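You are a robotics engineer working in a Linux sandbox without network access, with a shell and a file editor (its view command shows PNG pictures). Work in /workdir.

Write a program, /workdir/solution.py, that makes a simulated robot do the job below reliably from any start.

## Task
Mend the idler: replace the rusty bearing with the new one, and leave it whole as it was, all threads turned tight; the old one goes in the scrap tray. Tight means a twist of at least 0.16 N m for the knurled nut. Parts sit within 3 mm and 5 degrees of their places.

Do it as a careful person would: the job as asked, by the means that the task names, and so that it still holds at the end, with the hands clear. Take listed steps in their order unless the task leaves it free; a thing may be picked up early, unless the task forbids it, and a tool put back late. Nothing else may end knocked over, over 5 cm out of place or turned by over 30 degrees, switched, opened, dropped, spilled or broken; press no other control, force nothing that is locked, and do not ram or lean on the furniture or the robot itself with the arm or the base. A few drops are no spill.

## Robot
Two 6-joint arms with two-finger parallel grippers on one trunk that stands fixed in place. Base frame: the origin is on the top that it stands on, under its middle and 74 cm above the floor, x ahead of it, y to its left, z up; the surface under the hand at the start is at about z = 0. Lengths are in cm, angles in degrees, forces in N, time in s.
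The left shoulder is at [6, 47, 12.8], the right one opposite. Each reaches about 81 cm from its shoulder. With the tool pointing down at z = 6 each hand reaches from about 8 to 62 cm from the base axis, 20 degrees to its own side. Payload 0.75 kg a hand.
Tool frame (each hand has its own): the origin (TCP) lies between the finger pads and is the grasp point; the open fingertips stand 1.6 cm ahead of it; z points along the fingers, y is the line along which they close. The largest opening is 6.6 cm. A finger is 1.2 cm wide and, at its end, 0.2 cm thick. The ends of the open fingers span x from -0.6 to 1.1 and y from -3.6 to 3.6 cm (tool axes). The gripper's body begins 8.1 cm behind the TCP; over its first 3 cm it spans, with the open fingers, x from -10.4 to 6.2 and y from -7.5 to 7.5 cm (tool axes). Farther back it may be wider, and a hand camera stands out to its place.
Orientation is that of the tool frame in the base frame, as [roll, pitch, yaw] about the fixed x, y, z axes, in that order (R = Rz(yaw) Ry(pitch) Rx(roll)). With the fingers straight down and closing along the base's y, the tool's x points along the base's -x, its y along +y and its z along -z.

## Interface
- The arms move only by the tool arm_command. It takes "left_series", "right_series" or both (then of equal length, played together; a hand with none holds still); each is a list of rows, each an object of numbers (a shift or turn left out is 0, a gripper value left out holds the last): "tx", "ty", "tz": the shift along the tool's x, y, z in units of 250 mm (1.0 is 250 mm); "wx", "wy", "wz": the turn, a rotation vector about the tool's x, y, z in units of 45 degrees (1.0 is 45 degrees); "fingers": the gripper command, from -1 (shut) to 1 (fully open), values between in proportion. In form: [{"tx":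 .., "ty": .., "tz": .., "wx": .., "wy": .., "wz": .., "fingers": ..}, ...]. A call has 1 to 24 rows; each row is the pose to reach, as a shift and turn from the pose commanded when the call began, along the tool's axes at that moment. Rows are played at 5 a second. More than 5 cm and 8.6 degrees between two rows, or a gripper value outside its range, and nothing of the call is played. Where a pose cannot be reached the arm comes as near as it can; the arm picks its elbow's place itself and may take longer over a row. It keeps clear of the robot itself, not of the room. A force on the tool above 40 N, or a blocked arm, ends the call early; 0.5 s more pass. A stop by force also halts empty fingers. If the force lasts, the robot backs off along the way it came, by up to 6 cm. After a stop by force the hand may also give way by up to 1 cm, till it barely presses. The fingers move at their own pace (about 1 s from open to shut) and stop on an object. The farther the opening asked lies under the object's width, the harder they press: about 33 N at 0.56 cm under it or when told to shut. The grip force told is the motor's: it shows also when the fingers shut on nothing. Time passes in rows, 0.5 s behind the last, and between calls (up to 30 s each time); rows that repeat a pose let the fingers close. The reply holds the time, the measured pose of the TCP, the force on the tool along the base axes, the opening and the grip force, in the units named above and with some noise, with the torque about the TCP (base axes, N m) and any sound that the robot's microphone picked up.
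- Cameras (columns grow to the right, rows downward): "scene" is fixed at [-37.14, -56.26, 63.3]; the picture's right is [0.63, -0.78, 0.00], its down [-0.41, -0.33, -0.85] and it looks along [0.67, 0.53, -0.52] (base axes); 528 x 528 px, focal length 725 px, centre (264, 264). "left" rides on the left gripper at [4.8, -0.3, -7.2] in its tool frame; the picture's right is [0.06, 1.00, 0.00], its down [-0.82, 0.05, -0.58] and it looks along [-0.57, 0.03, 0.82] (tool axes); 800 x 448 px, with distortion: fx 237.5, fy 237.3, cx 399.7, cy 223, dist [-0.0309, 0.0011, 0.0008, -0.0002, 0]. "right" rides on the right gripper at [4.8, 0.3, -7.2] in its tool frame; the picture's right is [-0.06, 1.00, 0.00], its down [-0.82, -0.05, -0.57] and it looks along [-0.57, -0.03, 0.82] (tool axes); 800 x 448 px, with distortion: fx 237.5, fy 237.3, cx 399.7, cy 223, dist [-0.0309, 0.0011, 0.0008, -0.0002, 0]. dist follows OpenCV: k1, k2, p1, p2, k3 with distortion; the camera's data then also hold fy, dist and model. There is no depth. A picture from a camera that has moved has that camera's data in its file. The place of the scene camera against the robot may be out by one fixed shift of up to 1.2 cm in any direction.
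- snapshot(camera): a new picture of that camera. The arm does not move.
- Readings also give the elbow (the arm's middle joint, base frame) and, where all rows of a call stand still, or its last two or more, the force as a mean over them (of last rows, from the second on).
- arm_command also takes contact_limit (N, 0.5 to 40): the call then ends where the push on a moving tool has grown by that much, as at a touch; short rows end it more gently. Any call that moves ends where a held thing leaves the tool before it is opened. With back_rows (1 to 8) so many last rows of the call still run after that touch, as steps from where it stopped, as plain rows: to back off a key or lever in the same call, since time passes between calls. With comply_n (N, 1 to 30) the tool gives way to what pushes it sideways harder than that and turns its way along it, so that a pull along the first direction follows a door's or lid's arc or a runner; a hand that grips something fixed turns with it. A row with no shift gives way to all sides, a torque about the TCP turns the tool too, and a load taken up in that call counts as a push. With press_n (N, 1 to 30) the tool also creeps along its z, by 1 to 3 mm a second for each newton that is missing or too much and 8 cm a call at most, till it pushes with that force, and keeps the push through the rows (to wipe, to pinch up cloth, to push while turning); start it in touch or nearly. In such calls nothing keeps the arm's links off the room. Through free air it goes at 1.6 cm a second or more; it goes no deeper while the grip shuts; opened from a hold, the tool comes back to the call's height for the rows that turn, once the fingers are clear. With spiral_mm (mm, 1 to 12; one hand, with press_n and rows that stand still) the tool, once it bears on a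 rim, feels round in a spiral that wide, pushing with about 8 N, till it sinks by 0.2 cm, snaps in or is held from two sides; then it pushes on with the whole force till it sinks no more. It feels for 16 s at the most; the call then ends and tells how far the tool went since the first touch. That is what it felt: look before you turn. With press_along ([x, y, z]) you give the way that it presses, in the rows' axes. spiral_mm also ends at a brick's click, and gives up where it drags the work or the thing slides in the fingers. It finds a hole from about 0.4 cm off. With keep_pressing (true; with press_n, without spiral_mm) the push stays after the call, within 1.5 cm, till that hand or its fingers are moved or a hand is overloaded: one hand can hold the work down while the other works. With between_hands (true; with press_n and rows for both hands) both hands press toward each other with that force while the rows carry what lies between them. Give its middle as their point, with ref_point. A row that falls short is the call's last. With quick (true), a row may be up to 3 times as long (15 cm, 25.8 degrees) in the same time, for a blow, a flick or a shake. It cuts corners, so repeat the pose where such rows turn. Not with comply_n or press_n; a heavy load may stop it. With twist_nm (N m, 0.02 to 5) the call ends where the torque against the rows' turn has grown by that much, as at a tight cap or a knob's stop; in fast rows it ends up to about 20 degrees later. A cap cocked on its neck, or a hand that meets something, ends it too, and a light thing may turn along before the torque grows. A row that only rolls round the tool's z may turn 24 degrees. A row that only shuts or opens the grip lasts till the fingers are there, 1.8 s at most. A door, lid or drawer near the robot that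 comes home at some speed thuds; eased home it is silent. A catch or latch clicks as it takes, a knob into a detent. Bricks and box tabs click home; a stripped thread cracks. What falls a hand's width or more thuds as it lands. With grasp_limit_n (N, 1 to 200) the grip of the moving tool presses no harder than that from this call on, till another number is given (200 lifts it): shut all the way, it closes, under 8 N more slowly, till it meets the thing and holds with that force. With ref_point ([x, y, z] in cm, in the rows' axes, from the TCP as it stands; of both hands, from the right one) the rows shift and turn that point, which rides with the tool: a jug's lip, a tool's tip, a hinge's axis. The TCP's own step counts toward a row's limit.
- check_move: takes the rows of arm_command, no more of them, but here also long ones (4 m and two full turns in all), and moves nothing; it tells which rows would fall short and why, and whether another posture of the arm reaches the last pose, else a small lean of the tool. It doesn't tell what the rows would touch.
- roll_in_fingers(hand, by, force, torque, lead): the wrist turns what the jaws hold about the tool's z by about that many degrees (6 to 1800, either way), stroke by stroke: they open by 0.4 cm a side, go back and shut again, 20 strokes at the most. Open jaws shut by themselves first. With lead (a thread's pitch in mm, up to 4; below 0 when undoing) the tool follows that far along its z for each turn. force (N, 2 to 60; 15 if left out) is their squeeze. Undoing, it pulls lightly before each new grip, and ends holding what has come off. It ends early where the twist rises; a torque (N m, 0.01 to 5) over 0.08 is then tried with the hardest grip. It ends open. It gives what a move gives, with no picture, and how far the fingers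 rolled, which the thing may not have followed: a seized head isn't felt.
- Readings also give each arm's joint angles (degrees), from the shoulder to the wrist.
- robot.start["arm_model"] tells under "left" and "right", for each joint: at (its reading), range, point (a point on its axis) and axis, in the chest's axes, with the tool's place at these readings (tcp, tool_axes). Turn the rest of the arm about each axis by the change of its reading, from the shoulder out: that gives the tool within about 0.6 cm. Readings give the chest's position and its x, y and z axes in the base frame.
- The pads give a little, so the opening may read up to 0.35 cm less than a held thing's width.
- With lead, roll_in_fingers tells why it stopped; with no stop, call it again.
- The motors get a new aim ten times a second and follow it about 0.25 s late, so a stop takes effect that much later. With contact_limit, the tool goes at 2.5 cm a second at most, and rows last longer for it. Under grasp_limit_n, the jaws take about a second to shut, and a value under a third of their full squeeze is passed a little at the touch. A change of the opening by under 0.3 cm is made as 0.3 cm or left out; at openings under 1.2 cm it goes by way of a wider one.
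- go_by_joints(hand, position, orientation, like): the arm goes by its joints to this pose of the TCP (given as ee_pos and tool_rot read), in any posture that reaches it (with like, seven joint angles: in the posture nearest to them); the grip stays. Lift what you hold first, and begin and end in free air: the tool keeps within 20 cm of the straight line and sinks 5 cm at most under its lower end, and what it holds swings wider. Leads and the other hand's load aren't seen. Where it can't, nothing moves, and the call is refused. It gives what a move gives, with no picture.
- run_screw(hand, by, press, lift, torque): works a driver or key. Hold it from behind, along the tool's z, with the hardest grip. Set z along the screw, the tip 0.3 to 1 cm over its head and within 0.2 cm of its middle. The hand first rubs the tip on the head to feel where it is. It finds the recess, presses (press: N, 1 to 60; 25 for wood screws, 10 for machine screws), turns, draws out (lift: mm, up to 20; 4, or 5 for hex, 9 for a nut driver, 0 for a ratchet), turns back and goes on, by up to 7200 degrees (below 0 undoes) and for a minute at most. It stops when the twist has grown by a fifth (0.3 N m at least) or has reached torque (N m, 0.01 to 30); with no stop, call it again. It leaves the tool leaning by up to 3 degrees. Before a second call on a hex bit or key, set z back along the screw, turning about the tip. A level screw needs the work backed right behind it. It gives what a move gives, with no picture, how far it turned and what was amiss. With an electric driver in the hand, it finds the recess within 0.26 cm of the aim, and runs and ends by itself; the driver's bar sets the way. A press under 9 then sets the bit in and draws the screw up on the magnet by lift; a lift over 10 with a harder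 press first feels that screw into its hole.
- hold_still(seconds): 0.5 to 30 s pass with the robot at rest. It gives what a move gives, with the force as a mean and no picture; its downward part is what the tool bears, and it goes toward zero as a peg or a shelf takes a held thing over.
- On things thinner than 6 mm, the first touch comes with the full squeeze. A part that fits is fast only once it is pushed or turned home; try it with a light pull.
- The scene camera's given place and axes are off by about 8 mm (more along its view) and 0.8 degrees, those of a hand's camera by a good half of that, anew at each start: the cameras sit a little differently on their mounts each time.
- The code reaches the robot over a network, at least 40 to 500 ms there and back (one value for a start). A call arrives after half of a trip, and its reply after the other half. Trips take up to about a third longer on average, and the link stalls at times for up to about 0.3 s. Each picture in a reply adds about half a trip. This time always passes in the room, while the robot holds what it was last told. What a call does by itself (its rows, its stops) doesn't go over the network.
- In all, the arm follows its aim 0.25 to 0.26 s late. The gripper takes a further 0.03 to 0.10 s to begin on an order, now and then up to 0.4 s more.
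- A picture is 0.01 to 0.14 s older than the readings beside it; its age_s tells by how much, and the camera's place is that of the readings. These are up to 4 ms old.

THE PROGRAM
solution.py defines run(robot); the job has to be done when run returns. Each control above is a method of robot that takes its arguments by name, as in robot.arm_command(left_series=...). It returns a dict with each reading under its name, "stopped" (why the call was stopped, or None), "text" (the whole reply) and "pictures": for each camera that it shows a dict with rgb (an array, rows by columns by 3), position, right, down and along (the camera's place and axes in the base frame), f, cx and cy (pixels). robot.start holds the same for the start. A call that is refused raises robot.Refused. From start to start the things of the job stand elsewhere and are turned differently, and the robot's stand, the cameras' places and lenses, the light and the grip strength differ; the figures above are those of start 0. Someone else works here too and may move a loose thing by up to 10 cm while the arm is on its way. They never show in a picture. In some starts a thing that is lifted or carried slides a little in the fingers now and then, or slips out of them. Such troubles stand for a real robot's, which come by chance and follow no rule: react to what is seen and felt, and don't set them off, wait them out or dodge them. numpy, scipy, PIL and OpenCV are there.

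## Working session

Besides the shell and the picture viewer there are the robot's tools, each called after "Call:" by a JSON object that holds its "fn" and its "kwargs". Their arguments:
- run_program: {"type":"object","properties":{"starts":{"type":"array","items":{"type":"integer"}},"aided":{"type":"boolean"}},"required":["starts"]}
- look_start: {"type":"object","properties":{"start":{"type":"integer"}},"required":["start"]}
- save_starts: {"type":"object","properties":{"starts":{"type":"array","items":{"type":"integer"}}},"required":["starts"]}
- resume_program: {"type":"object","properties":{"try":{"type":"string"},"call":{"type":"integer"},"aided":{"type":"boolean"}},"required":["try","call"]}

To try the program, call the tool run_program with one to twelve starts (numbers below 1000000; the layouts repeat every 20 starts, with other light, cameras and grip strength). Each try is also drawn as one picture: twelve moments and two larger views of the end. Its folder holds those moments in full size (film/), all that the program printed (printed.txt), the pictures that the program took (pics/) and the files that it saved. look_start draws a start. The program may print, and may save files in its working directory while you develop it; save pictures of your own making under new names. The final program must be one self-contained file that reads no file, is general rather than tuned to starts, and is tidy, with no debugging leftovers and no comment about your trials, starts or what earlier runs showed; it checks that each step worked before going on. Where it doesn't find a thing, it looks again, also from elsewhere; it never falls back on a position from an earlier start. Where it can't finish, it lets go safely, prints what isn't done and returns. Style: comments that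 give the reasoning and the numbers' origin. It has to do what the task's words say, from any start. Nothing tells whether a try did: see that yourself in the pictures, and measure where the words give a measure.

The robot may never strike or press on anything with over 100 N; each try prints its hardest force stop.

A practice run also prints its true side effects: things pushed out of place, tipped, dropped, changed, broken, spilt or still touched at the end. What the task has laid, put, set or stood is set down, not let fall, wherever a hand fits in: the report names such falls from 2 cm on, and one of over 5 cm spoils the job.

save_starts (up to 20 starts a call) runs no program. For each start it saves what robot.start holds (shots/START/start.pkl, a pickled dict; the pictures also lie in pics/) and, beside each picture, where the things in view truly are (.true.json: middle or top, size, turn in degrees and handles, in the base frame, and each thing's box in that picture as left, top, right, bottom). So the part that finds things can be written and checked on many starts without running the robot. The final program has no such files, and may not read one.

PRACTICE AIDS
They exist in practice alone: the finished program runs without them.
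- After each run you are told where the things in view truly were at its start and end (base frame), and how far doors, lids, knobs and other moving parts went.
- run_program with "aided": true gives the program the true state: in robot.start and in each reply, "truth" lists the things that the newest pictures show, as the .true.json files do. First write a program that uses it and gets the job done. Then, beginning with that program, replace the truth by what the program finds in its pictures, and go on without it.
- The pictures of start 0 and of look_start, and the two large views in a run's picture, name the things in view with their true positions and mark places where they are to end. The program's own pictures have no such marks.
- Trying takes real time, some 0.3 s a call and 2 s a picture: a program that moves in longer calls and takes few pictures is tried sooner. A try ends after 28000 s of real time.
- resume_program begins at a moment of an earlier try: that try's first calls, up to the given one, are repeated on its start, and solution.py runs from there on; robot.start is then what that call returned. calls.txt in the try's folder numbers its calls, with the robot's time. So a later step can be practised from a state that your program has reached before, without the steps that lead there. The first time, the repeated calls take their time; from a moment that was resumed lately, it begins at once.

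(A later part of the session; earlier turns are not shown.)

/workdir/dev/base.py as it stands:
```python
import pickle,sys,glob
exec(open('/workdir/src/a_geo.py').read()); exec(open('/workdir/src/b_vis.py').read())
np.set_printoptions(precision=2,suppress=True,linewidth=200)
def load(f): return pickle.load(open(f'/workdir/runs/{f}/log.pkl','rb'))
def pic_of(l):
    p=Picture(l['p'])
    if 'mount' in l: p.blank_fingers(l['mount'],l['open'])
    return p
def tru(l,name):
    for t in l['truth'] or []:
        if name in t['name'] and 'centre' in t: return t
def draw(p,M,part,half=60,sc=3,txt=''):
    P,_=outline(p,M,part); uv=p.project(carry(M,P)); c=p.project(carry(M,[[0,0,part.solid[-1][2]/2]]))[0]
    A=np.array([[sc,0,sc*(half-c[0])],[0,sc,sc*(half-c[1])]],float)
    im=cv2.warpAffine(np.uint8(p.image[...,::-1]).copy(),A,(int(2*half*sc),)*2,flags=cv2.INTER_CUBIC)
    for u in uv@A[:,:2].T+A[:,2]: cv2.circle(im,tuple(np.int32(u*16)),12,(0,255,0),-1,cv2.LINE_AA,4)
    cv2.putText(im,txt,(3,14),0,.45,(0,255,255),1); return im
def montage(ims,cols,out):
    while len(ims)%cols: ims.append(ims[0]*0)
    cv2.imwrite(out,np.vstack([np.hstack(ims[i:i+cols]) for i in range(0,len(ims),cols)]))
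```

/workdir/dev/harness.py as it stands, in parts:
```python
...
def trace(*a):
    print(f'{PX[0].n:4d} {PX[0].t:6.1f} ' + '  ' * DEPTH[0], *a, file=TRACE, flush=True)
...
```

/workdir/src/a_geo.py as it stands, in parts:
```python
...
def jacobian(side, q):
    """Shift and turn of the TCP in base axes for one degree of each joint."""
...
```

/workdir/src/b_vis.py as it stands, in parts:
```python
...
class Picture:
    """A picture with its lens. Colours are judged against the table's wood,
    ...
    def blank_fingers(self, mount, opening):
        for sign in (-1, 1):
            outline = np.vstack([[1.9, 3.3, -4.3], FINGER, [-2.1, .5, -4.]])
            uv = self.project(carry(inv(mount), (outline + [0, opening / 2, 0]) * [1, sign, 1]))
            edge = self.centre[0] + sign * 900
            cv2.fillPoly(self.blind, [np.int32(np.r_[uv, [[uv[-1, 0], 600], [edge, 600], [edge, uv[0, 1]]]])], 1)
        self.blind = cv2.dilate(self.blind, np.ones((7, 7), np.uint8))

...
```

View /workdir/runs/017_start2/film.png

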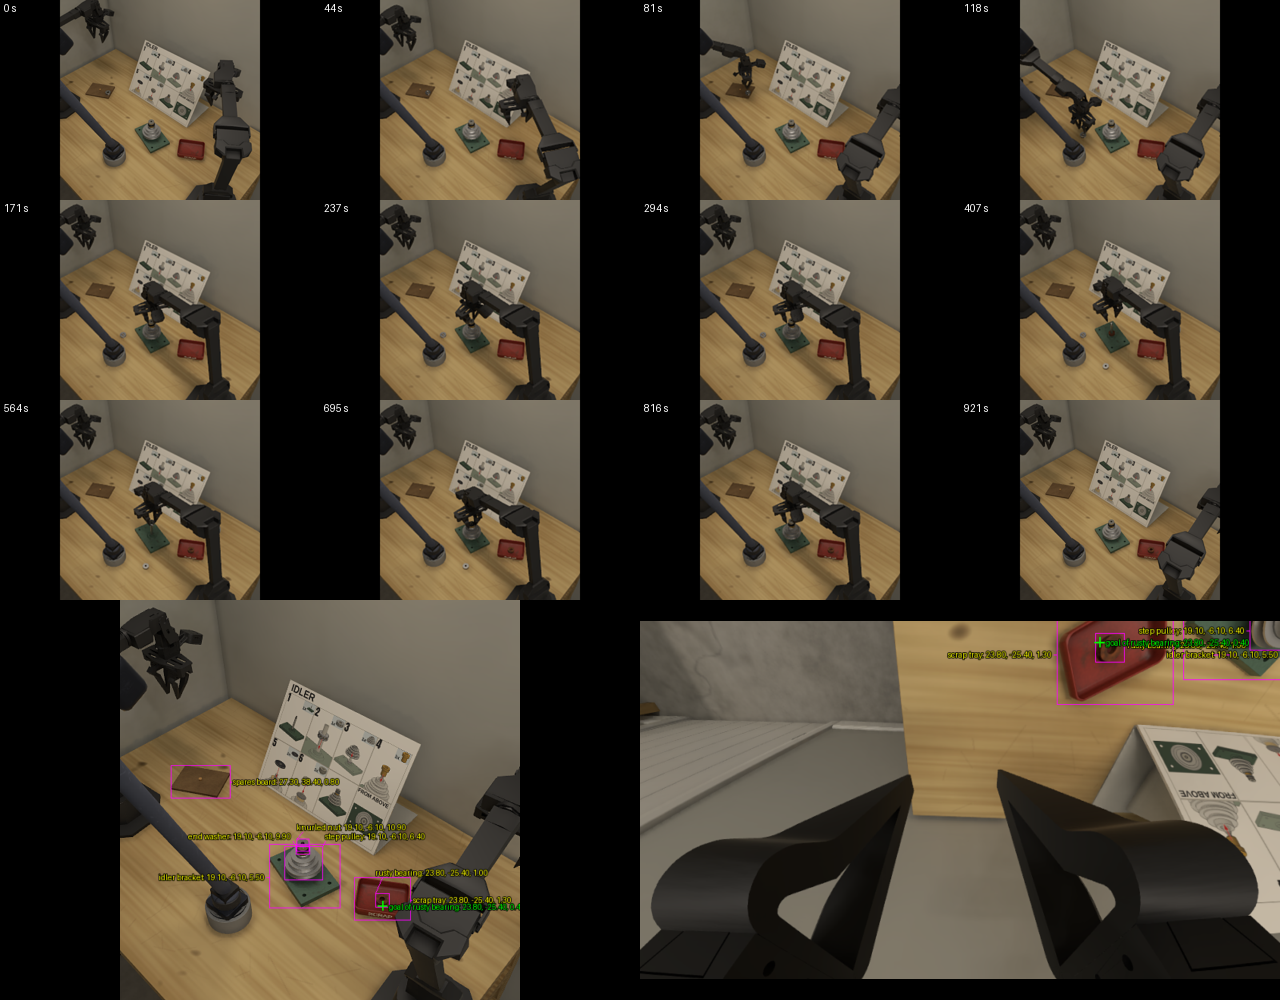

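```bash
cd /workdir && awk '$1>=181 && $1<=352' runs/017_start2/trace.txt | sed -E 's/ +/ /g; s/= None //; s/lean /l/; s/right, //' | grep -vE "> |release|best_yaw" | cut -c1-165
```

```text
 181 340.2 move([ 4.86 -15.05 4.08]/0.7, 0.70) tip [-14.79 -8.6 3.98] l0.9 q5 31 open 3.52 Mz -0.05 
 181 340.2 < lay tip [-14.79 -8.6 3.98] l0.9 q5 31 open 3.52 Mz -0.05 
 181 340.2 ===== stack off
 183 345.7 go([19.65 -6.53 13. ]/0.0) tip [ 0.06 -0.21 12.98] l0.2 q5 4 open 4.70 Mz -0.05 
 184 345.7 TRUE knurled nut [4.5, -14.5, 0.8] 0 -151.0
 184 345.7 sighted True shift [0.02 0.05 0.01]
 186 348.4 settle([19.68 -6.56 13. ]/0.0, 0.10, 0.40) tip [-0.01 -0.07 13. ] l0.4 q5 4 open 4.70 Mz -0.05 
 187 350.4 move([19.68 -6.56 10.75]/0.0) tip [-0.01 -0.05 10.67] l0.2 q5 4 open 4.70 Mz -0.01 
 188 350.4 sighted True shift [ 0.01 -0.03 -0.01]
 189 353.5 move([19.66 -6.56 8.25]/0.0, 0.40) tip [ 0. -0.22 8.09] l0.1 q5 4 open 4.70 Mz -0.04 
 190 353.5 sighted True shift [ 0.01 0.01 -0.01]
 196 361.2 settle([19.67 -6.57 8.25]/0.0, 0.06, 0.10) tip [ 0.06 -0.16 8.27] l0.6 q5 4 open 4.70 Mz 0.03 
 197 362.8 grip(pulley, 200) = True tip [-0.04 -0.12 8.32] l0.7 q5 4 open 3.20 Mz -0.02 part [0.17 0.39 7.6 ]/1.0 
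 197 362.8 < reach_down tip [-0.04 -0.12 8.32] l0.7 q5 4 open 3.20 Mz -0.02 part [ 0.03 -0.01 3.9 ]/0.4 
 199 364.5 TRUE step pulley [19.1, -6.1, 7.3] 1 0
 199 364.5 TRUE end washer [19.1, -6.0, 10.7] 1 0
 199 364.5 TRUE flanged bush [19.2, -6.0, 9.3] 1 0
 199 364.5 sighted True shift [-0.01 -0. 0. ]
 201 366.4 TRUE step pulley [19.1, -6.0, 8.3] 1 0
 201 366.4 TRUE end washer [19.1, -6.0, 11.7] 1 0
 201 366.4 TRUE flanged bush [19.2, -6.0, 10.3] 1 0
 201 366.4 sighted True shift [-0. -0.01 -0.01]
 203 368.3 TRUE step pulley [19.1, -6.0, 9.3] 1 0
 203 368.3 TRUE end washer [19.1, -6.0, 12.7] 1 0
 203 368.3 TRUE flanged bush [19.1, -6.0, 11.3] 1 0
 203 368.3 sighted True shift [0.01 0.01 0.01]
 205 370.2 TRUE step pulley [19.2, -6.0, 10.4] 0 0
 205 370.2 TRUE end washer [19.2, -6.0, 13.9] 0 0
 205 370.2 TRUE flanged bush [19.2, -6.0, 12.4] 0 0
 205 370.2 sighted True shift [-0.02 -0.02 -0.02]
 207 372.0 TRUE step pulley [19.1, -6.0, 11.7] 0 0
 207 372.0 TRUE end washer [19.1, -6.0, 15.1] 0 0
 207 372.0 TRUE flanged bush [19.1, -6.0, 13.7] 0 0
 207 372.0 sighted True shift [0.01 0.02 0. ]
 209 373.9 TRUE step pulley [19.1, -6.1, 12.8] 0 0
 209 373.9 TRUE end washer [19.1, -6.1, 16.3] 0 0
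 209 373.9 TRUE flanged bush [19.1, -6.1, 14.8] 0 0
 209 373.9 sighted True shift [-0.02 0.02 -0.02]
 211 375.7 TRUE step pulley [19.1, -5.9, 14.3] 0 0
 211 375.7 TRUE end washer [19.1, -5.9, 17.7] 0 0
 211 375.7 TRUE flanged bush [19.1, -5.9, 16.3] 0 0
 211 375.7 sighted True shift [-0. -0. -0.]
 213 377.7 TRUE step pulley [19.1, -6.0, 14.6] 0 0
 213 377.7 TRUE end washer [19.1, -6.0, 18.1] 0 0
 213 377.7 TRUE flanged bush [19.1, -6.0, 16.6] 0 0
 213 377.7 sighted True shift [-0. 0.01 -0.01]
 213 377.7 < slide = 12.10 tip [-0.08 -0.1 16.52] l0.6 q5 4 open 3.20 Mz -0.04 part [-0.03 0.03 12.09]/0.1 
 214 377.7 measure_held(right) = True tip [-0.08 -0.1 16.52] l0.6 q5 4 open 3.20 Mz -0.04 part [-0.04 0.05 12.03]/0.2 held [-0.1 0.01 4.49]/0.8
 214 377.7 free_place(7, [1]) = [ 41. -27. 0.]/0.0 
 216 386.2 go([ 40.86 -27.09 6.99]/0.8) tip [ 21.38 -20.67 7.13] l0.7 q5 0 open 3.20 Mz 0.05 part [ 21.51 -20.58 2.64]/0.1 
 217 388.5 move([ 40.86 -27.09 5.29]/0.8, 0.50) tip [ 21.18 -20.5 5.18] l1.0 q5 1 open 3.20 Mz 0.00 part [ 21.33 -20.41 0.7 ]/0.2 
 225 396.8 lower([ 40.86 -27.09 2.99]/0.8) = True tip [ 21.19 -20.61 4.34] l1.0 q5 1 open 3.20 Mz 0.02 part [ 21.34 -20.51 -0.15]/0.2 
 227 399.3 < let_go tip [ 21.25 -20.65 4.34] l1.2 q5 1 open 4.32 Mz 0.03 
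 228 401.8 move([ 40.98 -27.11 7.84]/1.2, 0.70) tip [ 21.12 -20.74 7.66] l0.7 q5 1 open 4.32 Mz 0.04 
 228 401.8 < lay tip [ 21.12 -20.74 7.66] l0.7 q5 1 open 4.32 Mz 0.04 
 228 401.8 ===== pull
 230 406.9 go([19.68 -6.6 13. ]/0.0) tip [ 0.03 -0.1 13.01] l0.2 q5 1 open 4.32 Mz -0.04 
 231 406.9 TRUE step pulley [40.8, -26.4, 2.5] 0 0
 231 406.9 TRUE end washer [40.8, -26.4, 6.0] 0 0
 231 406.9 sighted True shift [ 0. -0. 0.03]
 231 406.9 settle([19.67 -6.6 13. ]/0.0, 0.10, 0.40) tip [ 0.03 -0.1 13.04] l0.2 q5 1 open 4.32 Mz -0.04 
 232 410.2 move([19.67 -6.6 5.55]/0.0) tip [-0.14 -0.11 5.38] l0.2 q5 1 open 4.32 Mz 0.03 
 233 410.2 sighted True shift [ 0.03 -0.03 -0. ]
 234 413.1 move([19.65 -6.62 3.05]/0.0, 0.40) tip [-0.01 -0.16 3.02] l0.1 q5 1 open 4.32 Mz 0.05 
 235 413.1 sighted True shift [-0.02 -0.02 -0. ]
 240 419.6 settle([19.64 -6.6 3.05]/0.0, 0.06, 0.10) tip [-0.07 -0.1 3.08] l0.6 q5 1 open 4.32 Mz 0.08 
 241 421.2 grip(rusty bearing, 200) = True tip [-0.05 -0.12 3.08] l0.5 q5 1 open 2.78 Mz 0.06 part [-0.05 0.02 -1.41]/0.6 
 241 421.2 < reach_down tip [-0.05 -0.12 3.08] l0.5 q5 1 open 2.78 Mz 0.06 part [-0.01 0. 2.8 ]/0.4 
 243 425.5 TRUE rusty bearing [19.1, -6.1, 4.0] 1 0
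 243 425.5 sighted True shift [ 0.04 -0.01 -0.01]
 245 430.0 TRUE rusty bearing [19.1, -6.1, 4.9] 0 0
 245 430.0 sighted True shift [0. 0.02 0.02]
 247 434.5 TRUE rusty bearing [19.1, -6.1, 5.8] 0 0
 247 434.5 sighted True shift [-0. -0.01 0. ]
 249 439.0 TRUE rusty bearing [19.1, -6.1, 6.8] 0 0
 249 439.0 sighted True shift [ 0.01 -0. -0.01]
 251 443.5 TRUE rusty bearing [19.1, -6.1, 7.9] 0 0
 251 443.5 sighted True shift [-0.01 0.02 -0.01]
 253 448.0 TRUE rusty bearing [19.1, -6.1, 9.0] 0 0
 253 448.0 sighted True shift [ 0. -0. 0.01]
 255 452.4 TRUE idler bracket [19.1, -6.1, 5.5] 0 -111.0
 255 452.4 TRUE rusty bearing [19.1, -6.1, 10.8] 0 0
 255 452.4 sighted True shift [0.02 0.01 0. ]
 257 456.9 TRUE rusty bearing [19.1, -6.2, 12.2] 0 0
 257 456.9 sighted True shift [ 0.02 -0.01 0.01]
 259 461.4 TRUE rusty bearing [19.2, -6.2, 12.2] 0 0
 259 461.4 sighted True shift [-0. 0.02 -0.01]
 259 461.4 < slide = 11.62 tip [ 0.02 -0.18 11.89] l0.6 q5 1 open 2.78 Mz 0.03 part [ 0.07 -0.06 11.61]/0.3 
 260 463.7 move([19.72 -6.71 12.69]/0.6, 0.40) tip [ 0.02 -0.22 12.47] l0.2 q5 1 open 2.78 Mz 0.02 part [ 0.06 -0.1 12.2 ]/0.4 
 261 463.7 TRUE rusty bearing [19.2, -6.2, 12.8] 0 0
 261 463.7 measure_held(right) = True tip [ 0.02 -0.22 12.47] l0.2 q5 1 open 2.78 Mz 0.02 part [ 0.1 0.01 12.08]/1.2 held [-0.24 -0. 0.39]/1.2
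 261 463.7 ===== scrap
 263 471.4 go([ 21.95 -29.28 23.32]/0.0) tip [ 2.31 -22.67 23.21] l0.5 q5 -1 open 2.78 Mz -0.04 part [ 2.46 -22.49 22.82]/0.8 
 264 471.4 TRUE rusty bearing [21.7, -28.7, 23.6] 1 0
 264 471.4 spot_slab(pic, [ 18.5 -32.51 31.93]/34.8, [ 24.22 -25.77], (6.00,4.50,2.60), red, 30) = ([ 24.09 -25.86 0. ]/0.0,0.83) 
 265 477.3 go([ 23.94 -26.03 3.29]/1.2) tip [ 4.29 -19.43 3.47] l1.0 q5 1 open 2.78 Mz 0.00 part [ 4.44 -19.26 3.08]/0.3 
 266 479.6 move([ 23.94 -26.03 1.59]/1.2, 0.50) tip [ 4.31 -19.47 1.74] l0.8 q5 1 open 2.78 Mz 0.07 part [ 4.47 -19.29 1.35]/0.5 
 275 488.9 lower([ 23.94 -26.03 -0.71]/1.2) = True tip [ 4.35 -19.38 0.62] l0.8 q5 1 open 2.78 Mz 0.03 part [ 4.51 -19.21 0.22]/0.4 
 277 491.4 < let_go tip [ 4.34 -19.35 0.61] l0.8 q5 1 open 3.87 Mz 0.08 
 278 494.0 move([ 24.03 -25.88 4.11]/0.8, 0.70) tip [ 4.41 -19.42 4.01] l0.5 q5 1 open 3.87 Mz -0.05 
 278 494.0 < lay tip [ 4.41 -19.42 4.01] l0.5 q5 1 open 3.87 Mz -0.05 
 278 494.0 ===== new on
 281 501.7 go([11.18 -6.21 31.9 ]/6.2) tip [-8.32 0.39 32.06] l5.9 q5 0 open 4.48 Mz -0.01 
 282 501.7 spot(pic, [ 10.14 -11.77 40.19]/41.2, new bearing, [12. 6. 0.], 16) = [12.25 5.36 0.22]/2.5 
 282 501.7 < search = [12.25 5.36 0.22]/2.5 tip [-8.32 0.39 32.06] l5.9 q5 0 open 4.48 Mz -0.01 
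 284 508.8 go([11.73 4.28 6.98]/7.0) tip [-7.88 10.85 6.6 ] l6.9 q5 50 open 4.48 Mz -0.03 
 286 514.3 go([13.1 5.24 5.33]/10.3) tip [-6.57 11.48 5.25] l10.0 q5 -51 open 4.48 Mz 0.05 
 287 514.3 < examine = [12.2 5.28 0.28]/0.0 tip [-6.57 11.48 5.25] l10.0 q5 -51 open 4.48 Mz 0.05 
 288 519.3 go([12.03 5.05 5.53]/0.0) tip [-7.7 11.5 5.39] l0.6 q5 31 open 4.48 Mz 0.02 
 289 520.3 move([12.03 5.05 5.53]/0.0, 0.60) tip [-7.52 11.61 5.23] l0.2 q5 31 open 4.48 Mz 0.03 
 291 522.9 move([11.96 5.14 2.92]/0.0, 0.60) tip [-7.64 11.64 2.97] l0.1 q5 31 open 4.48 Mz 0.04 
 294 526.7 settle([11.96 5.14 2.92]/0.0, 0.06, 0.30) tip [-7.74 11.64 2.69] l0.4 q5 31 open 4.48 Mz 0.00 
 296 529.2 move([11.91 5.14 0.5 ]/0.0, 0.60) tip [-7.77 11.78 0.53] l0.2 q5 31 open 4.48 Mz 0.00 
 299 532.9 settle([11.91 5.14 0.5 ]/0.0, 0.06, 0.12) tip [-7.76 11.64 0.5 ] l0.5 q5 31 open 4.48 Mz 0.01 
 301 534.7 grip(new bearing, 30) = True tip [-7.77 11.6 0.5 ] l0.4 q5 31 open 2.88 Mz 0.00 part [-7.62 11.79 0.12]/1.5 
 302 537.2 move([11.93 5.07 2.5 ]/0.4, 0.50) tip [-7.78 11.61 2.28] l0.4 q5 31 open 2.88 Mz -0.02 part [-7.55 11.91 1.92]/0.4 
 303 537.2 TRUE new bearing [11.5, 5.7, 2.3] 0 0
 303 537.2 measure_held(right) = True tip [-7.78 11.61 2.28] l0.4 q5 31 open 2.88 Mz -0.02 part [-7.47 12. 1.75]/0.4 held [-0.5 -0.02 0.53]/0.1
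 303 537.2 < pick tip [-7.78 11.61 2.28] l0.4 q5 31 open 2.88 Mz -0.02 part [-7.47 12. 1.75]/0.4 
 304 542.9 go([19.52 -7. 12.63]/0.1) tip [-0.2 -0.55 12.46] l0.0 q5 1 open 2.88 Mz -0.05 part [-0.02 -0.08 11.93]/0.1 
 305 542.9 TRUE new bearing [19.0, -6.3, 12.6] 0 0
 305 542.9 sighted True shift [-0.04 -0.02 -0.01]
 306 544.4 move([19.51 -6.96 11.83]/0.1, 0.40) tip [-0.1 -0.58 11.89] l0.4 q5 1 open 2.88 Mz -0.03 part [ 0.08 -0.11 11.35]/0.3 
 307 544.4 TRUE new bearing [19.1, -6.3, 12.0] 0 0
 307 544.4 sighted True shift [-0.02 0.02 0. ]
 307 544.4 measure_held(pic) = True tip [-0.12 -0.58 11.89] l0.4 q5 1 open 2.88 Mz -0.03 part [ 0.03 -0.17 11.45]/0.8 held [-0.44 -0.01 0.44]/1.0
 313 552.1 settle([19.55 -6.9 11.64]/1.0, 0.03, 0.15) tip [-0.1 -0.4 11.49] l1.1 q5 0 open 2.88 Mz -0.03 part [ 0.05 0.02 11.06]/0.6 
 314 552.1 TRUE new bearing [19.1, -6.1, 11.7] 1 0
 314 552.1 sighted True shift [0.02 0.01 0.01]
 314 552.1 measure_held(pic) = True tip [-0.1 -0.38 11.51] l1.1 q5 0 open 2.88 Mz -0.03 part [ 0.04 0.05 11.06]/3.0 held [-0.45 0. 0.45]/2.1
 314 552.1 < hover tip [-0.1 -0.38 11.51] l1.1 q5 0 open 2.88 Mz -0.03 part [ 0.04 0.05 11.06]/3.0 
 315 554.6 move([19.57 -6.91 10.67]/2.1, 0.25, free=False) tip [-0.24 -0.31 10.83] l1.7 q5 0 open 2.88 Mz -0.02 part [-0.11 0.1 10.36]/0.5 
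 316 554.6 TRUE new bearing [19.0, -6.0, 11.0] 2 0
 316 554.6 sighted True shift [ 0. -0.03 -0. ]
 316 554.6 measure_held(pic) = True tip [-0.22 -0.32 10.83] l1.7 q5 0 open 2.88 Mz -0.02 part [-0.06 0.11 10.33]/1.9 held [-0.47 -0.01 0.49]/0.5
 322 562.4 settle([19.52 -6.94 10.63]/0.5, 0.03, 0.15) tip [-0.25 -0.41 10.63] l0.8 q5 0 open 2.88 Mz 0.05 part [-0.09 0.04 10.14]/0.3 
 323 562.4 TRUE new bearing [19.0, -6.1, 10.8] 0 0
 323 562.4 sighted True shift [ 0.02 0.01 -0. ]
 323 562.4 measure_held(pic) = True tip [-0.25 -0.39 10.62] l0.7 q5 0 open 2.88 Mz 0.05 part [-0.09 0.05 10.14]/0.3 held [-0.47 -0.01 0.48]/0.5
 325 565.2 settle([19.53 -6.95 10.63]/0.5, 0.03, 0.15) tip [-0.14 -0.43 10.62] l0.5 q5 1 open 2.88 Mz 0.04 part [ 0.02 0.01 10.14]/0.1 
 326 565.2 TRUE new bearing [19.1, -6.2, 10.8] 0 0
 326 565.2 sighted True shift [0. 0.02 0. ]
 326 565.2 measure_held(pic) = True tip [-0.16 -0.42 10.62] l0.5 q5 1 open 2.88 Mz 0.04 part [ 0.01 0.02 10.13]/0.2 held [-0.47 -0.01 0.49]/0.5
 326 565.2 < hover tip [-0.16 -0.42 10.62] l0.5 q5 1 open 2.88 Mz 0.04 part [ 0.01 0.02 10.13]/0.2 
 332 571.7 lower([19.54 -6.96 9.29]/0.5) = True tip [-0.18 -0.36 9.98] l0.9 q5 0 open 2.88 Mz 0.00 part [-0.01 0.09 9.5 ]/0.4 
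 334 575.9 TRUE new bearing [19.1, -6.1, 9.5] 1 0
 334 575.9 sighted True shift [-0.01 -0.04 0. ]
 336 580.4 TRUE new bearing [19.1, -6.1, 8.6] 1 0
 336 580.4 sighted True shift [ 0.01 0. -0. ]
 338 584.9 TRUE new bearing [19.1, -6.1, 7.7] 1 0
 338 584.9 sighted True shift [ 0.02 0. -0. ]
 340 589.5 TRUE new bearing [19.1, -6.1, 6.6] 1 0
 340 589.5 sighted True shift [-0.01 0.02 -0.01]
 342 594.0 TRUE new bearing [19.1, -6.1, 5.6] 0 0
 342 594.0 sighted True shift [-0.01 -0.01 0. ]
 344 598.5 TRUE new bearing [19.1, -6.1, 4.4] 0 0
 344 598.5 sighted True shift [-0. -0.02 0.02]
 346 603.0 TRUE new bearing [19.1, -6.1, 3.4] 0 0
 346 603.0 sighted True shift [ 0.01 0. -0. ]
 346 603.0 < slide = 2.70 tip [-0.15 -0.42 3.19] l0.5 q5 -0 open 2.88 Mz 0.19 part [0.01 0.03 2.7 ]/0.2 
 348 605.6 < let_go tip [-0.22 -0.25 3.18] l0.9 q5 -1 open 4.06 Mz 0.01 
 349 609.0 move([19.59 -6.77 13. ]/0.0) tip [-0.15 -0.26 12.82] l0.2 q5 -0 open 4.06 Mz -0.01 
 350 609.0 sighted True shift [-0. 0.03 -0.02]
 350 609.0 ===== stack on
 352 614.3 go([ 40.29 -28.05 15.32]/0.0) tip [ 20.5 -21.69 15.3 ] l0.1 q5 -0 open 4.86 Mz -0.01 
```

```bash
cd /workdir && cat > dev/tr.sh <<'EOF'
#!/bin/bash
# tr.sh run from to [exclude-regex] [width]
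awk -v a=$2 -v b=$3 '$1+0>=a && $1+0<=b' /workdir/runs/$1/trace.txt | sed -E 's/ +/ /g; s/^ //; s/^([0-9]+) [0-9.]+ /\1 /; s/= None //; s/lean /l/; s/(right|left), //; s/\[ /[/g; s/ \]/]/g; s/(settle|move|go)\([^)]*\)/\1/' | grep -vE "> |release|best_yaw|${4:-NOTHING}" | cut -c1-${5:-150}
EOF
chmod +x dev/tr.sh; dev/tr.sh 017_start2 372 550 "sighted|washer|bush|settle|< regrip|grip\("
```

```text
372 move tip [-0.04 -0.16 15.73] l0.4 q5 4 open 3.20 Mz 0.04 part [0.04 0.11 11.48]/0.6 
373 TRUE step pulley [19.2, -6.0, 14.0] 1 0
373 measure_held(pic) = True tip [-0.06 -0.17 15.71] l0.4 q5 4 open 3.20 Mz 0.04 part [0.03 0.08 11.41]/0.3 held [-0.25 -0.02 4.31]/0.7
380 TRUE step pulley [19.2, -6.1, 13.8] 1 0
380 measure_held(pic) = True tip [-0.03 -0.26 15.47] l0.5 q5 3 open 3.20 Mz -0.01 part [0.05 -0. 11.17]/0.2 held [-0.26 -0.02 4.3]/0.6
387 TRUE step pulley [19.1, -6.1, 13.8] 1 0
387 measure_held(pic) = True tip [-0.14 -0.32 15.51] l0.7 q5 3 open 3.20 Mz 0.02 part [-0.08 -0.08 11.17]/1.1 held [-0.22 -0.02 4.35]/1.5
387 < hover tip [-0.14 -0.32 15.51] l0.7 q5 3 open 3.20 Mz 0.02 part [-0.08 -0.08 11.17]/1.1 
388 move tip [-0.13 -0.2 14.32] l1.1 q5 4 open 3.20 Mz 0.00 part [-0.03 0.08 9.97]/0.4 
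389 TRUE step pulley [19.1, -6.0, 12.7] 1 0
389 measure_held(pic) = True tip [-0.12 -0.23 14.35] l1.1 q5 4 open 3.20 Mz 0.00 part [-0.02 0.05 10.04]/0.1 held [-0.23 -0.01 4.32]/1.0
396 TRUE step pulley [19.1, -6.3, 12.6] 1 0
396 measure_held(pic) = True tip [-0.16 -0.47 14.34] l1.2 q5 4 open 3.20 Mz -0.04 part [-0.03 -0.17 10.03]/0.5 held [-0.24 -0.01 4.31]/0.7
400 TRUE step pulley [19.1, -6.1, 12.9] 0 0
400 measure_held(pic) = True tip [-0.09 -0.29 14.6] l0.6 q5 4 open 3.20 Mz -0.01 part [0.02 -0.04 10.26]/0.8 held [-0.22 -0.01 4.34]/1.4
400 < hover tip [-0.09 -0.29 14.6] l0.6 q5 4 open 3.20 Mz -0.01 part [0.02 -0.04 10.26]/0.8 
407 lower([19.58 -6.8 13.13]/1.4) = True tip [-0.11 -0.28 13.83] l1.4 q5 4 open 3.20 Mz 0.04 part [0.01 0.02 9.49]/0.0 
409 TRUE step pulley [19.1, -6.1, 11.1] 1 0
411 TRUE step pulley [19.1, -6.1, 10.1] 0 0
413 TRUE step pulley [19.1, -6.1, 9.0] 0 0
415 TRUE step pulley [19.1, -6.1, 7.9] 0 0
417 TRUE step pulley [19.1, -6.1, 6.7] 1 0
419 TRUE step pulley [19.1, -6.1, 6.4] 0 0
421 < slide = 3.83 tip [-0.09 -0.23 8.16] l1.6 q5 4 open 3.20 Mz 0.02 part [0.02 0.09 3.83]/0.2 
423 < let_go tip [-0.03 -0.18 8.16] l1.7 q5 4 open 4.51 Mz 0.00 
424 move tip [-0.14 -0.16 13.2] l0.4 q5 5 open 4.51 Mz 0.00 
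425 ===== nut on
427 go tip [-14.08 -9.56 15.26] l0.3 q5 0 open 4.10 Mz 0.04 
428 TRUE rusty bearing [23.8, -25.4, 1.0] 0 0
428 spot(pic, [5.14 -20.91 23.96]/35.0, nut, [5. -15. 0.], 16) = [5.12 -14.76 -0.09]/1.7 
428 < search = [5.12 -14.76 -0.09]/1.7 tip [-14.08 -9.56 15.26] l0.3 q5 0 open 4.10 Mz 0.04 
429 go tip [-14.65 -9.09 5.54] l10.9 q5 57 open 4.10 Mz -0.07 
432 go tip [-13.65 -8.52 5.22] l9.8 q5 -56 open 4.10 Mz 0.08 
433 < examine = [4.98 -14.82 -0.04]/0.0 tip [-13.65 -8.52 5.22] l9.8 q5 -56 open 4.10 Mz 0.08 
434 go tip [-14.76 -8.45 5.6] l0.5 q5 31 open 4.10 Mz -0.01 
435 move tip [-14.84 -8.6 5.61] l0.2 q5 31 open 4.10 Mz 0.02 
437 move tip [-14.79 -8.66 2.99] l0.3 q5 30 open 4.10 Mz 0.03 
442 move tip [-14.8 -8.59 0.57] l0.3 q5 31 open 4.10 Mz -0.01 
445 move tip [-14.81 -8.53 2.43] l0.3 q5 31 open 2.50 Mz -0.04 part [-14.67 -8.28 1.86]/0.2 
446 TRUE knurled nut [4.5, -14.5, 2.6] 0 -151.0
446 measure_held(right) = True tip [-14.81 -8.53 2.43] l0.3 q5 31 open 2.50 Mz -0.04 part [-14.67 -8.28 1.87]/0.1 held [-0.28 -0. 0.56]/0.2
446 < pick tip [-14.81 -8.53 2.43] l0.3 q5 31 open 2.50 Mz -0.04 part [-14.67 -8.28 1.87]/0.1 
448 go tip [0.25 0.09 12.47] l0.1 q5 -159 open 2.50 Mz 0.00 part [0.07 -0.13 11.91]/0.1 
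449 TRUE knurled nut [19.2, -6.2, 12.7] 0 18.0
450 measure_held(pic) = True tip [0.29 0.12 12.48] l0.2 q5 -159 open 2.50 Mz 0.00 part [0.09 -0.12 11.9]/0.8 held [-0.31 -0.01 0.58]/0.7
457 TRUE knurled nut [19.0, -6.0, 12.1] 1 18.0
457 measure_held(pic) = True tip [0.06 0.26 11.95] l0.9 q5 -160 open 2.50 Mz -0.02 part [-0.14 0.03 11.38]/1.2 held [-0.31 -0. 0.57]/1.0
464 TRUE knurled nut [19.1, -6.0, 12.2] 1 18.0
464 measure_held(pic) = True tip [0.17 0.3 12.01] l1.1 q5 -159 open 2.50 Mz -0.06 part [-0.02 0.07 11.42]/0.3 held [-0.31 -0.01 0.58]/0.9
471 TRUE knurled nut [19.2, -6.1, 12.2] 2 18.0
471 measure_held(pic) = True tip [0.32 0.26 11.97] l1.6 q5 -159 open 2.50 Mz -0.01 part [0.13 0.02 11.37]/0.6 held [-0.32 -0.01 0.59]/1.3
477 < hover tip [0.19 0.16 11.8] l1.3 q5 -159 open 2.50 Mz 0.00 part [-0. -0.08 11.21]/0.2 
483 lower([19.87 -6.29 10.69]/1.3, 0.10, 0.15) = True tip [0.19 0.22 11.42] l1.4 q5 -159 open 2.50 Mz 0.03 part [-0. -0.02 10.83]/0.1 
484 roll(332, 15, twist_nm=0.12) = 324.27 tip [0.01 0.31 11.23] l1.3 q5 166 open 2.46 Mz 0.02 part [-0.01 -0. 10.64]/0.9 
486 nut_is_free(right) = False tip [0.03 0.29 11.26] l1.3 q5 166 open 2.46 Mz -0.03 part [0.01 -0.03 10.67]/1.0 
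490 roll(-331.72) = -331.44 tip [0.26 0.36 11.27] l1.0 q5 -166 open 3.97 Mz -0.03 
491 TRUE knurled nut [19.1, -6.1, 11.5] 0 51.0
491 height_on_shaft(pic, nut, 10.75) = 10.73 tip [0.27 0.36 11.26] l1.0 q5 -166 open 3.97 Mz -0.03 
494 roll(332, 20, twist_nm=0.10) = 331.01 tip [0. 0.24 11.16] l0.9 q5 165 open 2.53 Mz 0.04 part [-0.01 -0.08 10.65]/0.9 
496 roll(-331.30) = -330.47 tip [0.09 0.34 11.16] l0.6 q5 -165 open 4.03 Mz -0.08 
497 TRUE knurled nut [19.1, -6.1, 11.4] 0 86.0
497 height_on_shaft(pic, nut, 10.62) = 10.62 tip [0.09 0.34 11.16] l0.6 q5 -165 open 4.03 Mz -0.08 
502 roll(332, 20, twist_nm=0.10) = 331.26 tip [0.02 0.35 11.09] l0.5 q5 165 open 2.50 Mz 0.05 part [-0. 0.01 10.57]/0.4 
504 roll(-332.05) = -331.85 tip [0.1 0.33 11.06] l0.6 q5 -166 open 4.00 Mz -0.08 
505 TRUE knurled nut [19.1, -6.1, 11.3] 0 120.0
505 height_on_shaft(pic, nut, 10.50) = 10.52 tip [0.13 0.33 11.07] l0.6 q5 -166 open 4.00 Mz -0.08 
513 roll(332, 20, twist_nm=0.10) = 331.51 tip [0.05 0.35 11.] l0.5 q5 166 open 2.56 Mz 0.03 part [0.03 0.01 10.45]/0.1 
515 roll(-332.05) = -331.50 tip [0.32 0.27 11.] l0.5 q5 -165 open 3.97 Mz 0.00 
516 TRUE knurled nut [19.1, -6.1, 11.2] 0 151.0
516 height_on_shaft(pic, nut, 10.41) = 10.40 tip [0.29 0.26 11.01] l0.6 q5 -165 open 3.97 Mz 0.00 
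521 roll(332, 20, twist_nm=0.10) = 331.36 tip [0.03 0.28 11.] l0.8 q5 165 open 2.59 Mz 0.06 part [0.01 0.08 10.38]/0.6 
523 roll(-331.59) = -331.22 tip [0.14 0.31 10.95] l0.8 q5 -166 open 4.00 Mz -0.04 
524 TRUE knurled nut [19.1, -6.1, 11.0] 0 -176.0
524 height_on_shaft(pic, nut, 10.29) = 10.27 tip [0.16 0.32 10.95] l0.8 q5 -166 open 4.00 Mz -0.04 
526 roll(332, 14, twist_nm=0.10) = 331.15 tip [0.06 0.36 10.92] l0.7 q5 165 open 2.62 Mz 0.06 part [0.03 -0.01 10.24]/0.4 
528 roll(-332.08) = -331.96 tip [0.05 0.32 10.93] l0.9 q5 -166 open 4.03 Mz -0.05 
529 TRUE knurled nut [19.1, -6.1, 10.9] 0 -145.0
529 height_on_shaft(pic, nut, 10.16) = 10.19 tip [0.03 0.35 10.91] l0.9 q5 -166 open 4.03 Mz -0.05 
532 STOPPED stopped in row 15 (right hand): the torque grew by the amount asked; the commanded pose is now the measured one F [0.4, 1.2, 1.1]
532 roll(332, 14, twist_nm=0.10) = 204.80 tip [-0.35 -0.23 10.89] l0.8 q5 39 open 2.50 Mz -0.19 part [-0.14 -0.1 10.17]/1.6 STOP stopped in row 15 (ri
534 roll(-58.16) = -58.32 tip [-0.04 -0.41 10.9] l0.8 q5 -20 open 4.00 Mz -0.02 
535 TRUE knurled nut [19.1, -6.1, 10.9] 0 34.0
535 height_on_shaft(pic, nut, 10.10) = 10.08 tip [-0.06 -0.45 10.89] l0.8 q5 -20 open 4.00 Mz -0.02 
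543 roll(4, 2) = 3.15 tip [-0.03 -0.04 10.61] l0.2 q5 -17 open 2.56 Mz 0.21 part [-0.03 -0. 10.08]/0.2 
544 roll(4, 2) = 3.70 tip [-0.03 -0.04 10.61] l0.2 q5 -14 open 2.56 Mz 0.30 part [-0.03 -0. 10.08]/0.2 
545 roll(4, 2) = 3.83 tip [-0.02 -0.05 10.6] l0.1 q5 -10 open 2.56 Mz 0.32 part [-0.02 -0.01 10.07]/0.1 
547 < let_go tip [-0.09 -0.14 10.58] l0.3 q5 -10 open 4.48 Mz -0.04 
548 move tip [-0.23 -0.32 13.21] l0.5 q5 -11 open 4.48 Mz -0.09 
550 go tip [10.81 -40.39 24.04] l0.7 q5 -0 open 4.48 Mz 0.04 
```

```bash
cd /workdir && cat >> dev/base.py <<'EOF'
import json
def logpic(run,l,mask=True):
    f=f"/workdir/runs/{run}/pics/{l['n']:03d}_{l['side']}"
    d=json.load(open(f+'.json')); d['rgb']=cv2.imread(f+'.png')[...,::-1].copy(); p=Picture(d)
    if mask: p.blank_fingers(l['mount'],l['open'])
    return p
def pics(run): return {l['n']:l for l in load(run)['pics']}
EOF
cat > dev/pm.py <<'EOF'
import sys,cv2,numpy as np,glob
# pm.py out scale cols box run:n ...
out,sc,cols,box=sys.argv[1],float(sys.argv[2]),int(sys.argv[3]),sys.argv[4]
ims=[]
for a in sys.argv[5:]:
    if ':' in a: run,a=a.split(':')
    im=cv2.imread(glob.glob(f'/workdir/runs/{run}/pics/{int(a):03d}_*.png')[0])
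    if box!='-':
        x0,y0,x1,y1=map(int,box.split(',')); im=im[y0:y1,x0:x1]
    im=cv2.resize(im,None,fx=sc,fy=sc,interpolation=cv2.INTER_CUBIC if sc>=1 else cv2.INTER_AREA)
    cv2.putText(im,f"{run} {a}",(3,14),0,.45,(0,255,255),1); ims.append(im)
while len(ims)%cols: ims.append(ims[0]*0)
cv2.imwrite(out,np.vstack([np.hstack(ims[i:i+cols]) for i in range(0,len(ims),cols)]))
EOF
python3 dev/pm.py tmp/a.png 0.8 2 - 017_start1:30 017_start2:282
cat > dev/t20.py <<'EOF'
exec(open('dev/base.py').read())
C=load('017_start2')['calls']; X=[];Y=[]
for c in C:
    if c['side']!='right': continue
    J=jacobian('right',c['q']); tau=np.degrees(J[:3]).T@np.array(c['F'])/100+J[3:].T@np.array(c['M'])
    X.append(c['qc']-c['q']); Y.append(tau)
X,Y=np.array(X),np.array(Y)
for j in range(6):
    k=np.polyfit(X[:,j],Y[:,j],1); print(j,'K Nm/rad',np.degrees(k[0]).round(1),'offset',k[1].round(2),'r',np.corrcoef(X[:,j],Y[:,j])[0,1].round(2),'range',np.percentile(X[:,j],[2,98]))
EOF
python3 dev/t20.py
```

```text
0 K Nm/rad -35.1 offset -0.01 r -0.29 range [-0.24  0.26]
1 K Nm/rad -71.5 offset -1.33 r -0.68 range [-3.17  0.54]
2 K Nm/rad -248.6 offset -1.73 r -0.64 range [-1.18  0.49]
3 K Nm/rad -10.5 offset 0.03 r -0.28 range [-0.41  0.51]
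4 K Nm/rad 16.3 offset -0.62 r 0.05 range [-0.63  0.56]
5 K Nm/rad -4.0 offset -0.01 r -0.51 range [-0.61  0.94]Traceback (most recent call last):
  File "/workdir/dev/pm.py", line 7, in <module>
    im=cv2.imread(glob.glob(f'/workdir/runs/{run}/pics/{int(a):03d}_*.png')[0])
                  ~~~~~~~~~~~~~~~~~~~~~~~~~~~~~~~~~~~~~~~~~~~~~~~~~~~~~~~~~^^^
IndexError: list index out of range
```

View /workdir/tmp/a.png

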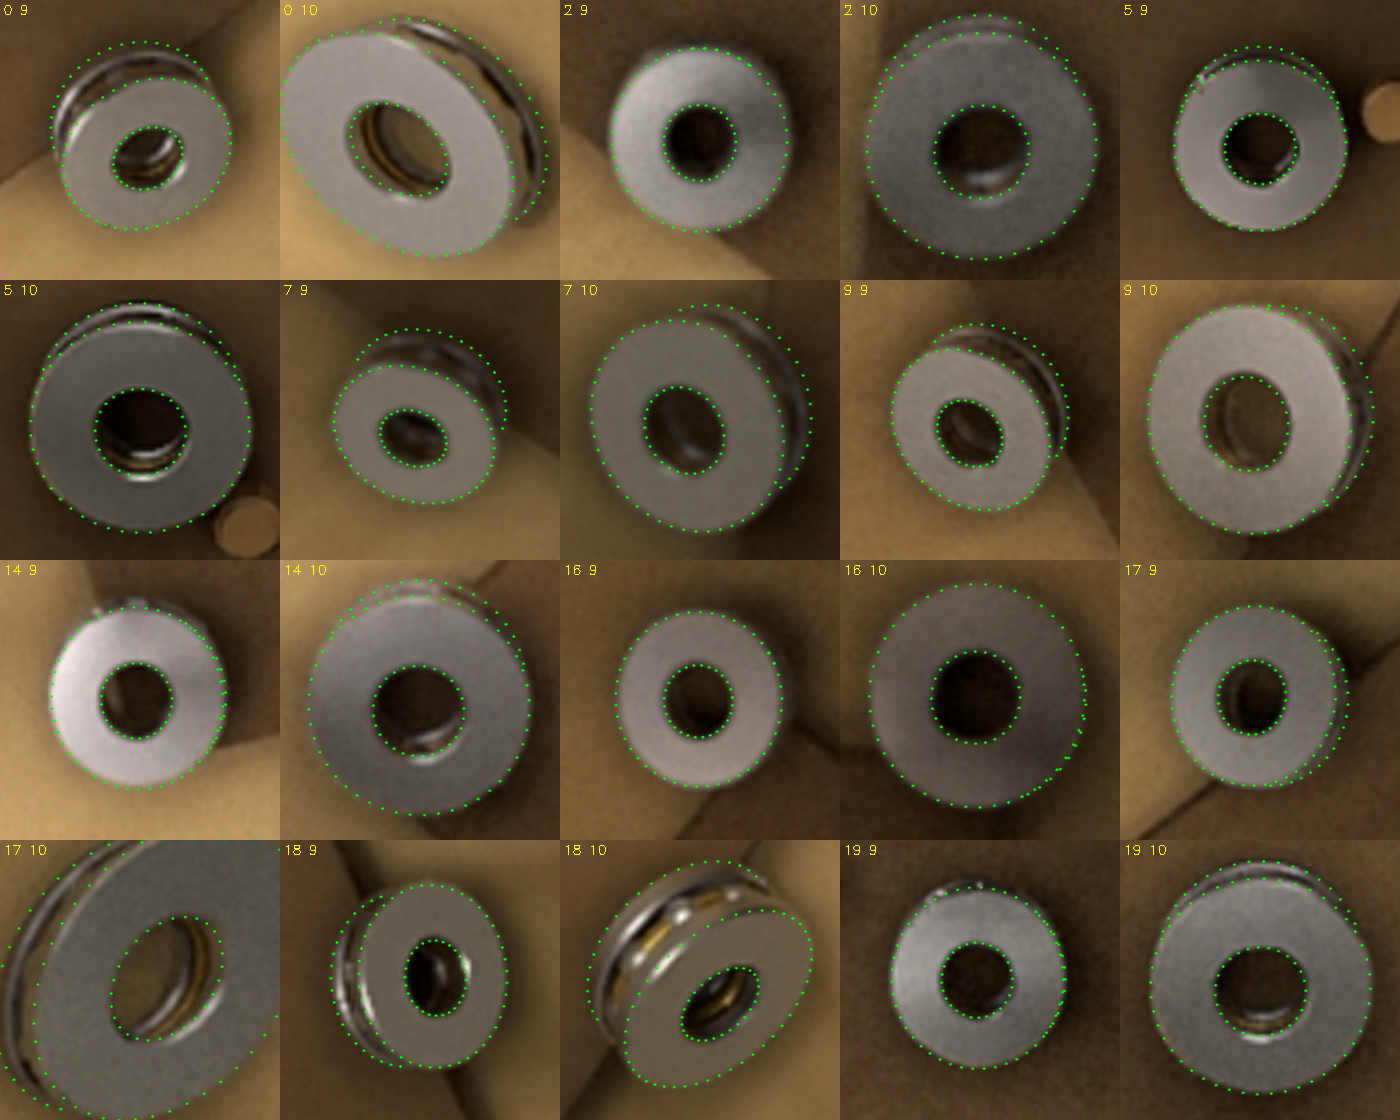

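```bash
cd /workdir && ls runs/017_start1/pics | tr '\n' ' '; echo; ls runs/017_start2/pics | grep png | tr '\n' ' ' | cut -c1-900; ls runs/017_start2/pics | wc -l; grep -c snapshot runs/017_start2/calls.txt; grep snapshot runs/017_start1/calls.txt | tr '\n' ';'
```

```text
000_left.json 000_left.png 000_right.json 000_right.png 000_scene.json 000_scene.png 002_right.json 002_right.png 005_right.json 005_right.png 007_right.json 007_right.png 010_right.json 010_right.png 012_right.json 012_right.png 016_left.json 016_left.png 019_left.json 019_left.png 021_left.json 021_left.png 024_left.json 024_left.png 026_left.json 026_left.png 029_left.json 029_left.png 031_left.json 031_left.png 034_left.json 034_left.png 038_left.json 038_left.png 045_right.json 045_right.png 
000_left.png 000_right.png 000_scene.png 003_left.png 005_left.png 008_left.png 011_left.png 013_left.png 017_right.png 020_right.png 022_right.png 025_right.png 027_right.png 031_left.png 037_left.png 040_left.png 044_left.png 048_left.png 051_left.png 054_left.png 056_left.png 060_left.png 085_right.png 089_right.png 103_right.png 114_right.png 128_right.png 138_right.png 149_right.png 167_right.png 184_right.png 192_right.png 201_right.png 221_right.png 225_right.png 227_right.png 237_right.png 239_right.png 241_right.png 243_right.png 245_right.png 247_right.png 249_right.png 251_right.png 252_right.png 271_right.png 273_right.png 275_right.png 283_right.png 286_right.png 288_right.png 290_right.png 292_right.png 294_right.png 296_right.png 299_right.png 301_right.png 303_right.png 306_right.png 325_right.png 329_right.png 331_right.png 334_right.png 339_right.png 344_right.png 348_r
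238
116
2 4.2 s snapshot;4 9.0 s snapshot;6 13.8 s snapshot;8 18.5 s snapshot;10 21.9 s snapshot;13 29.7 s snapshot;15 34.3 s snapshot;17 38.9 s snapshot;19 43.8 s snapshot;21 45.2 s snapshot;23 49.8 s snapshot;25 52.6 s snapshot;27 56.5 s snapshot;30 64.2 s snapshot;35 76.5 s snapshot;
```

```bash
cd /workdir && cat > dev/names.py <<'EOF'
import glob,os
def picfile(run,n):
    d=f'/workdir/runs/{run}'
    fs=sorted((f for f in glob.glob(d+'/pics/*.png') if not os.path.basename(f).startswith('000')),key=lambda f:int(os.path.basename(f).split('_')[0]))
    ns=[int(l.split()[0]) for l in open(d+'/calls.txt') if 'snapshot' in l]
    return dict(zip(ns[::-1],fs[::-1]))[n][:-4]
EOF
sed -i 's#^    f=f"/workdir/runs/{run}/pics.*#    f=picfile(run,l["n"])#; s#^import json#import json; exec(open("/workdir/dev/names.py").read())#' dev/base.py
sed -i "s#im=cv2.imread(glob.*#im=cv2.imread(picfile(run,int(a))+'.png')#; s#^ims=\[\]#ims=[]; exec(open('/workdir/dev/names.py').read())#" dev/pm.py
python3 dev/pm.py tmp/a.png 0.8 2 - 017_start1:30 017_start2:282
```

```text
(no output)
```

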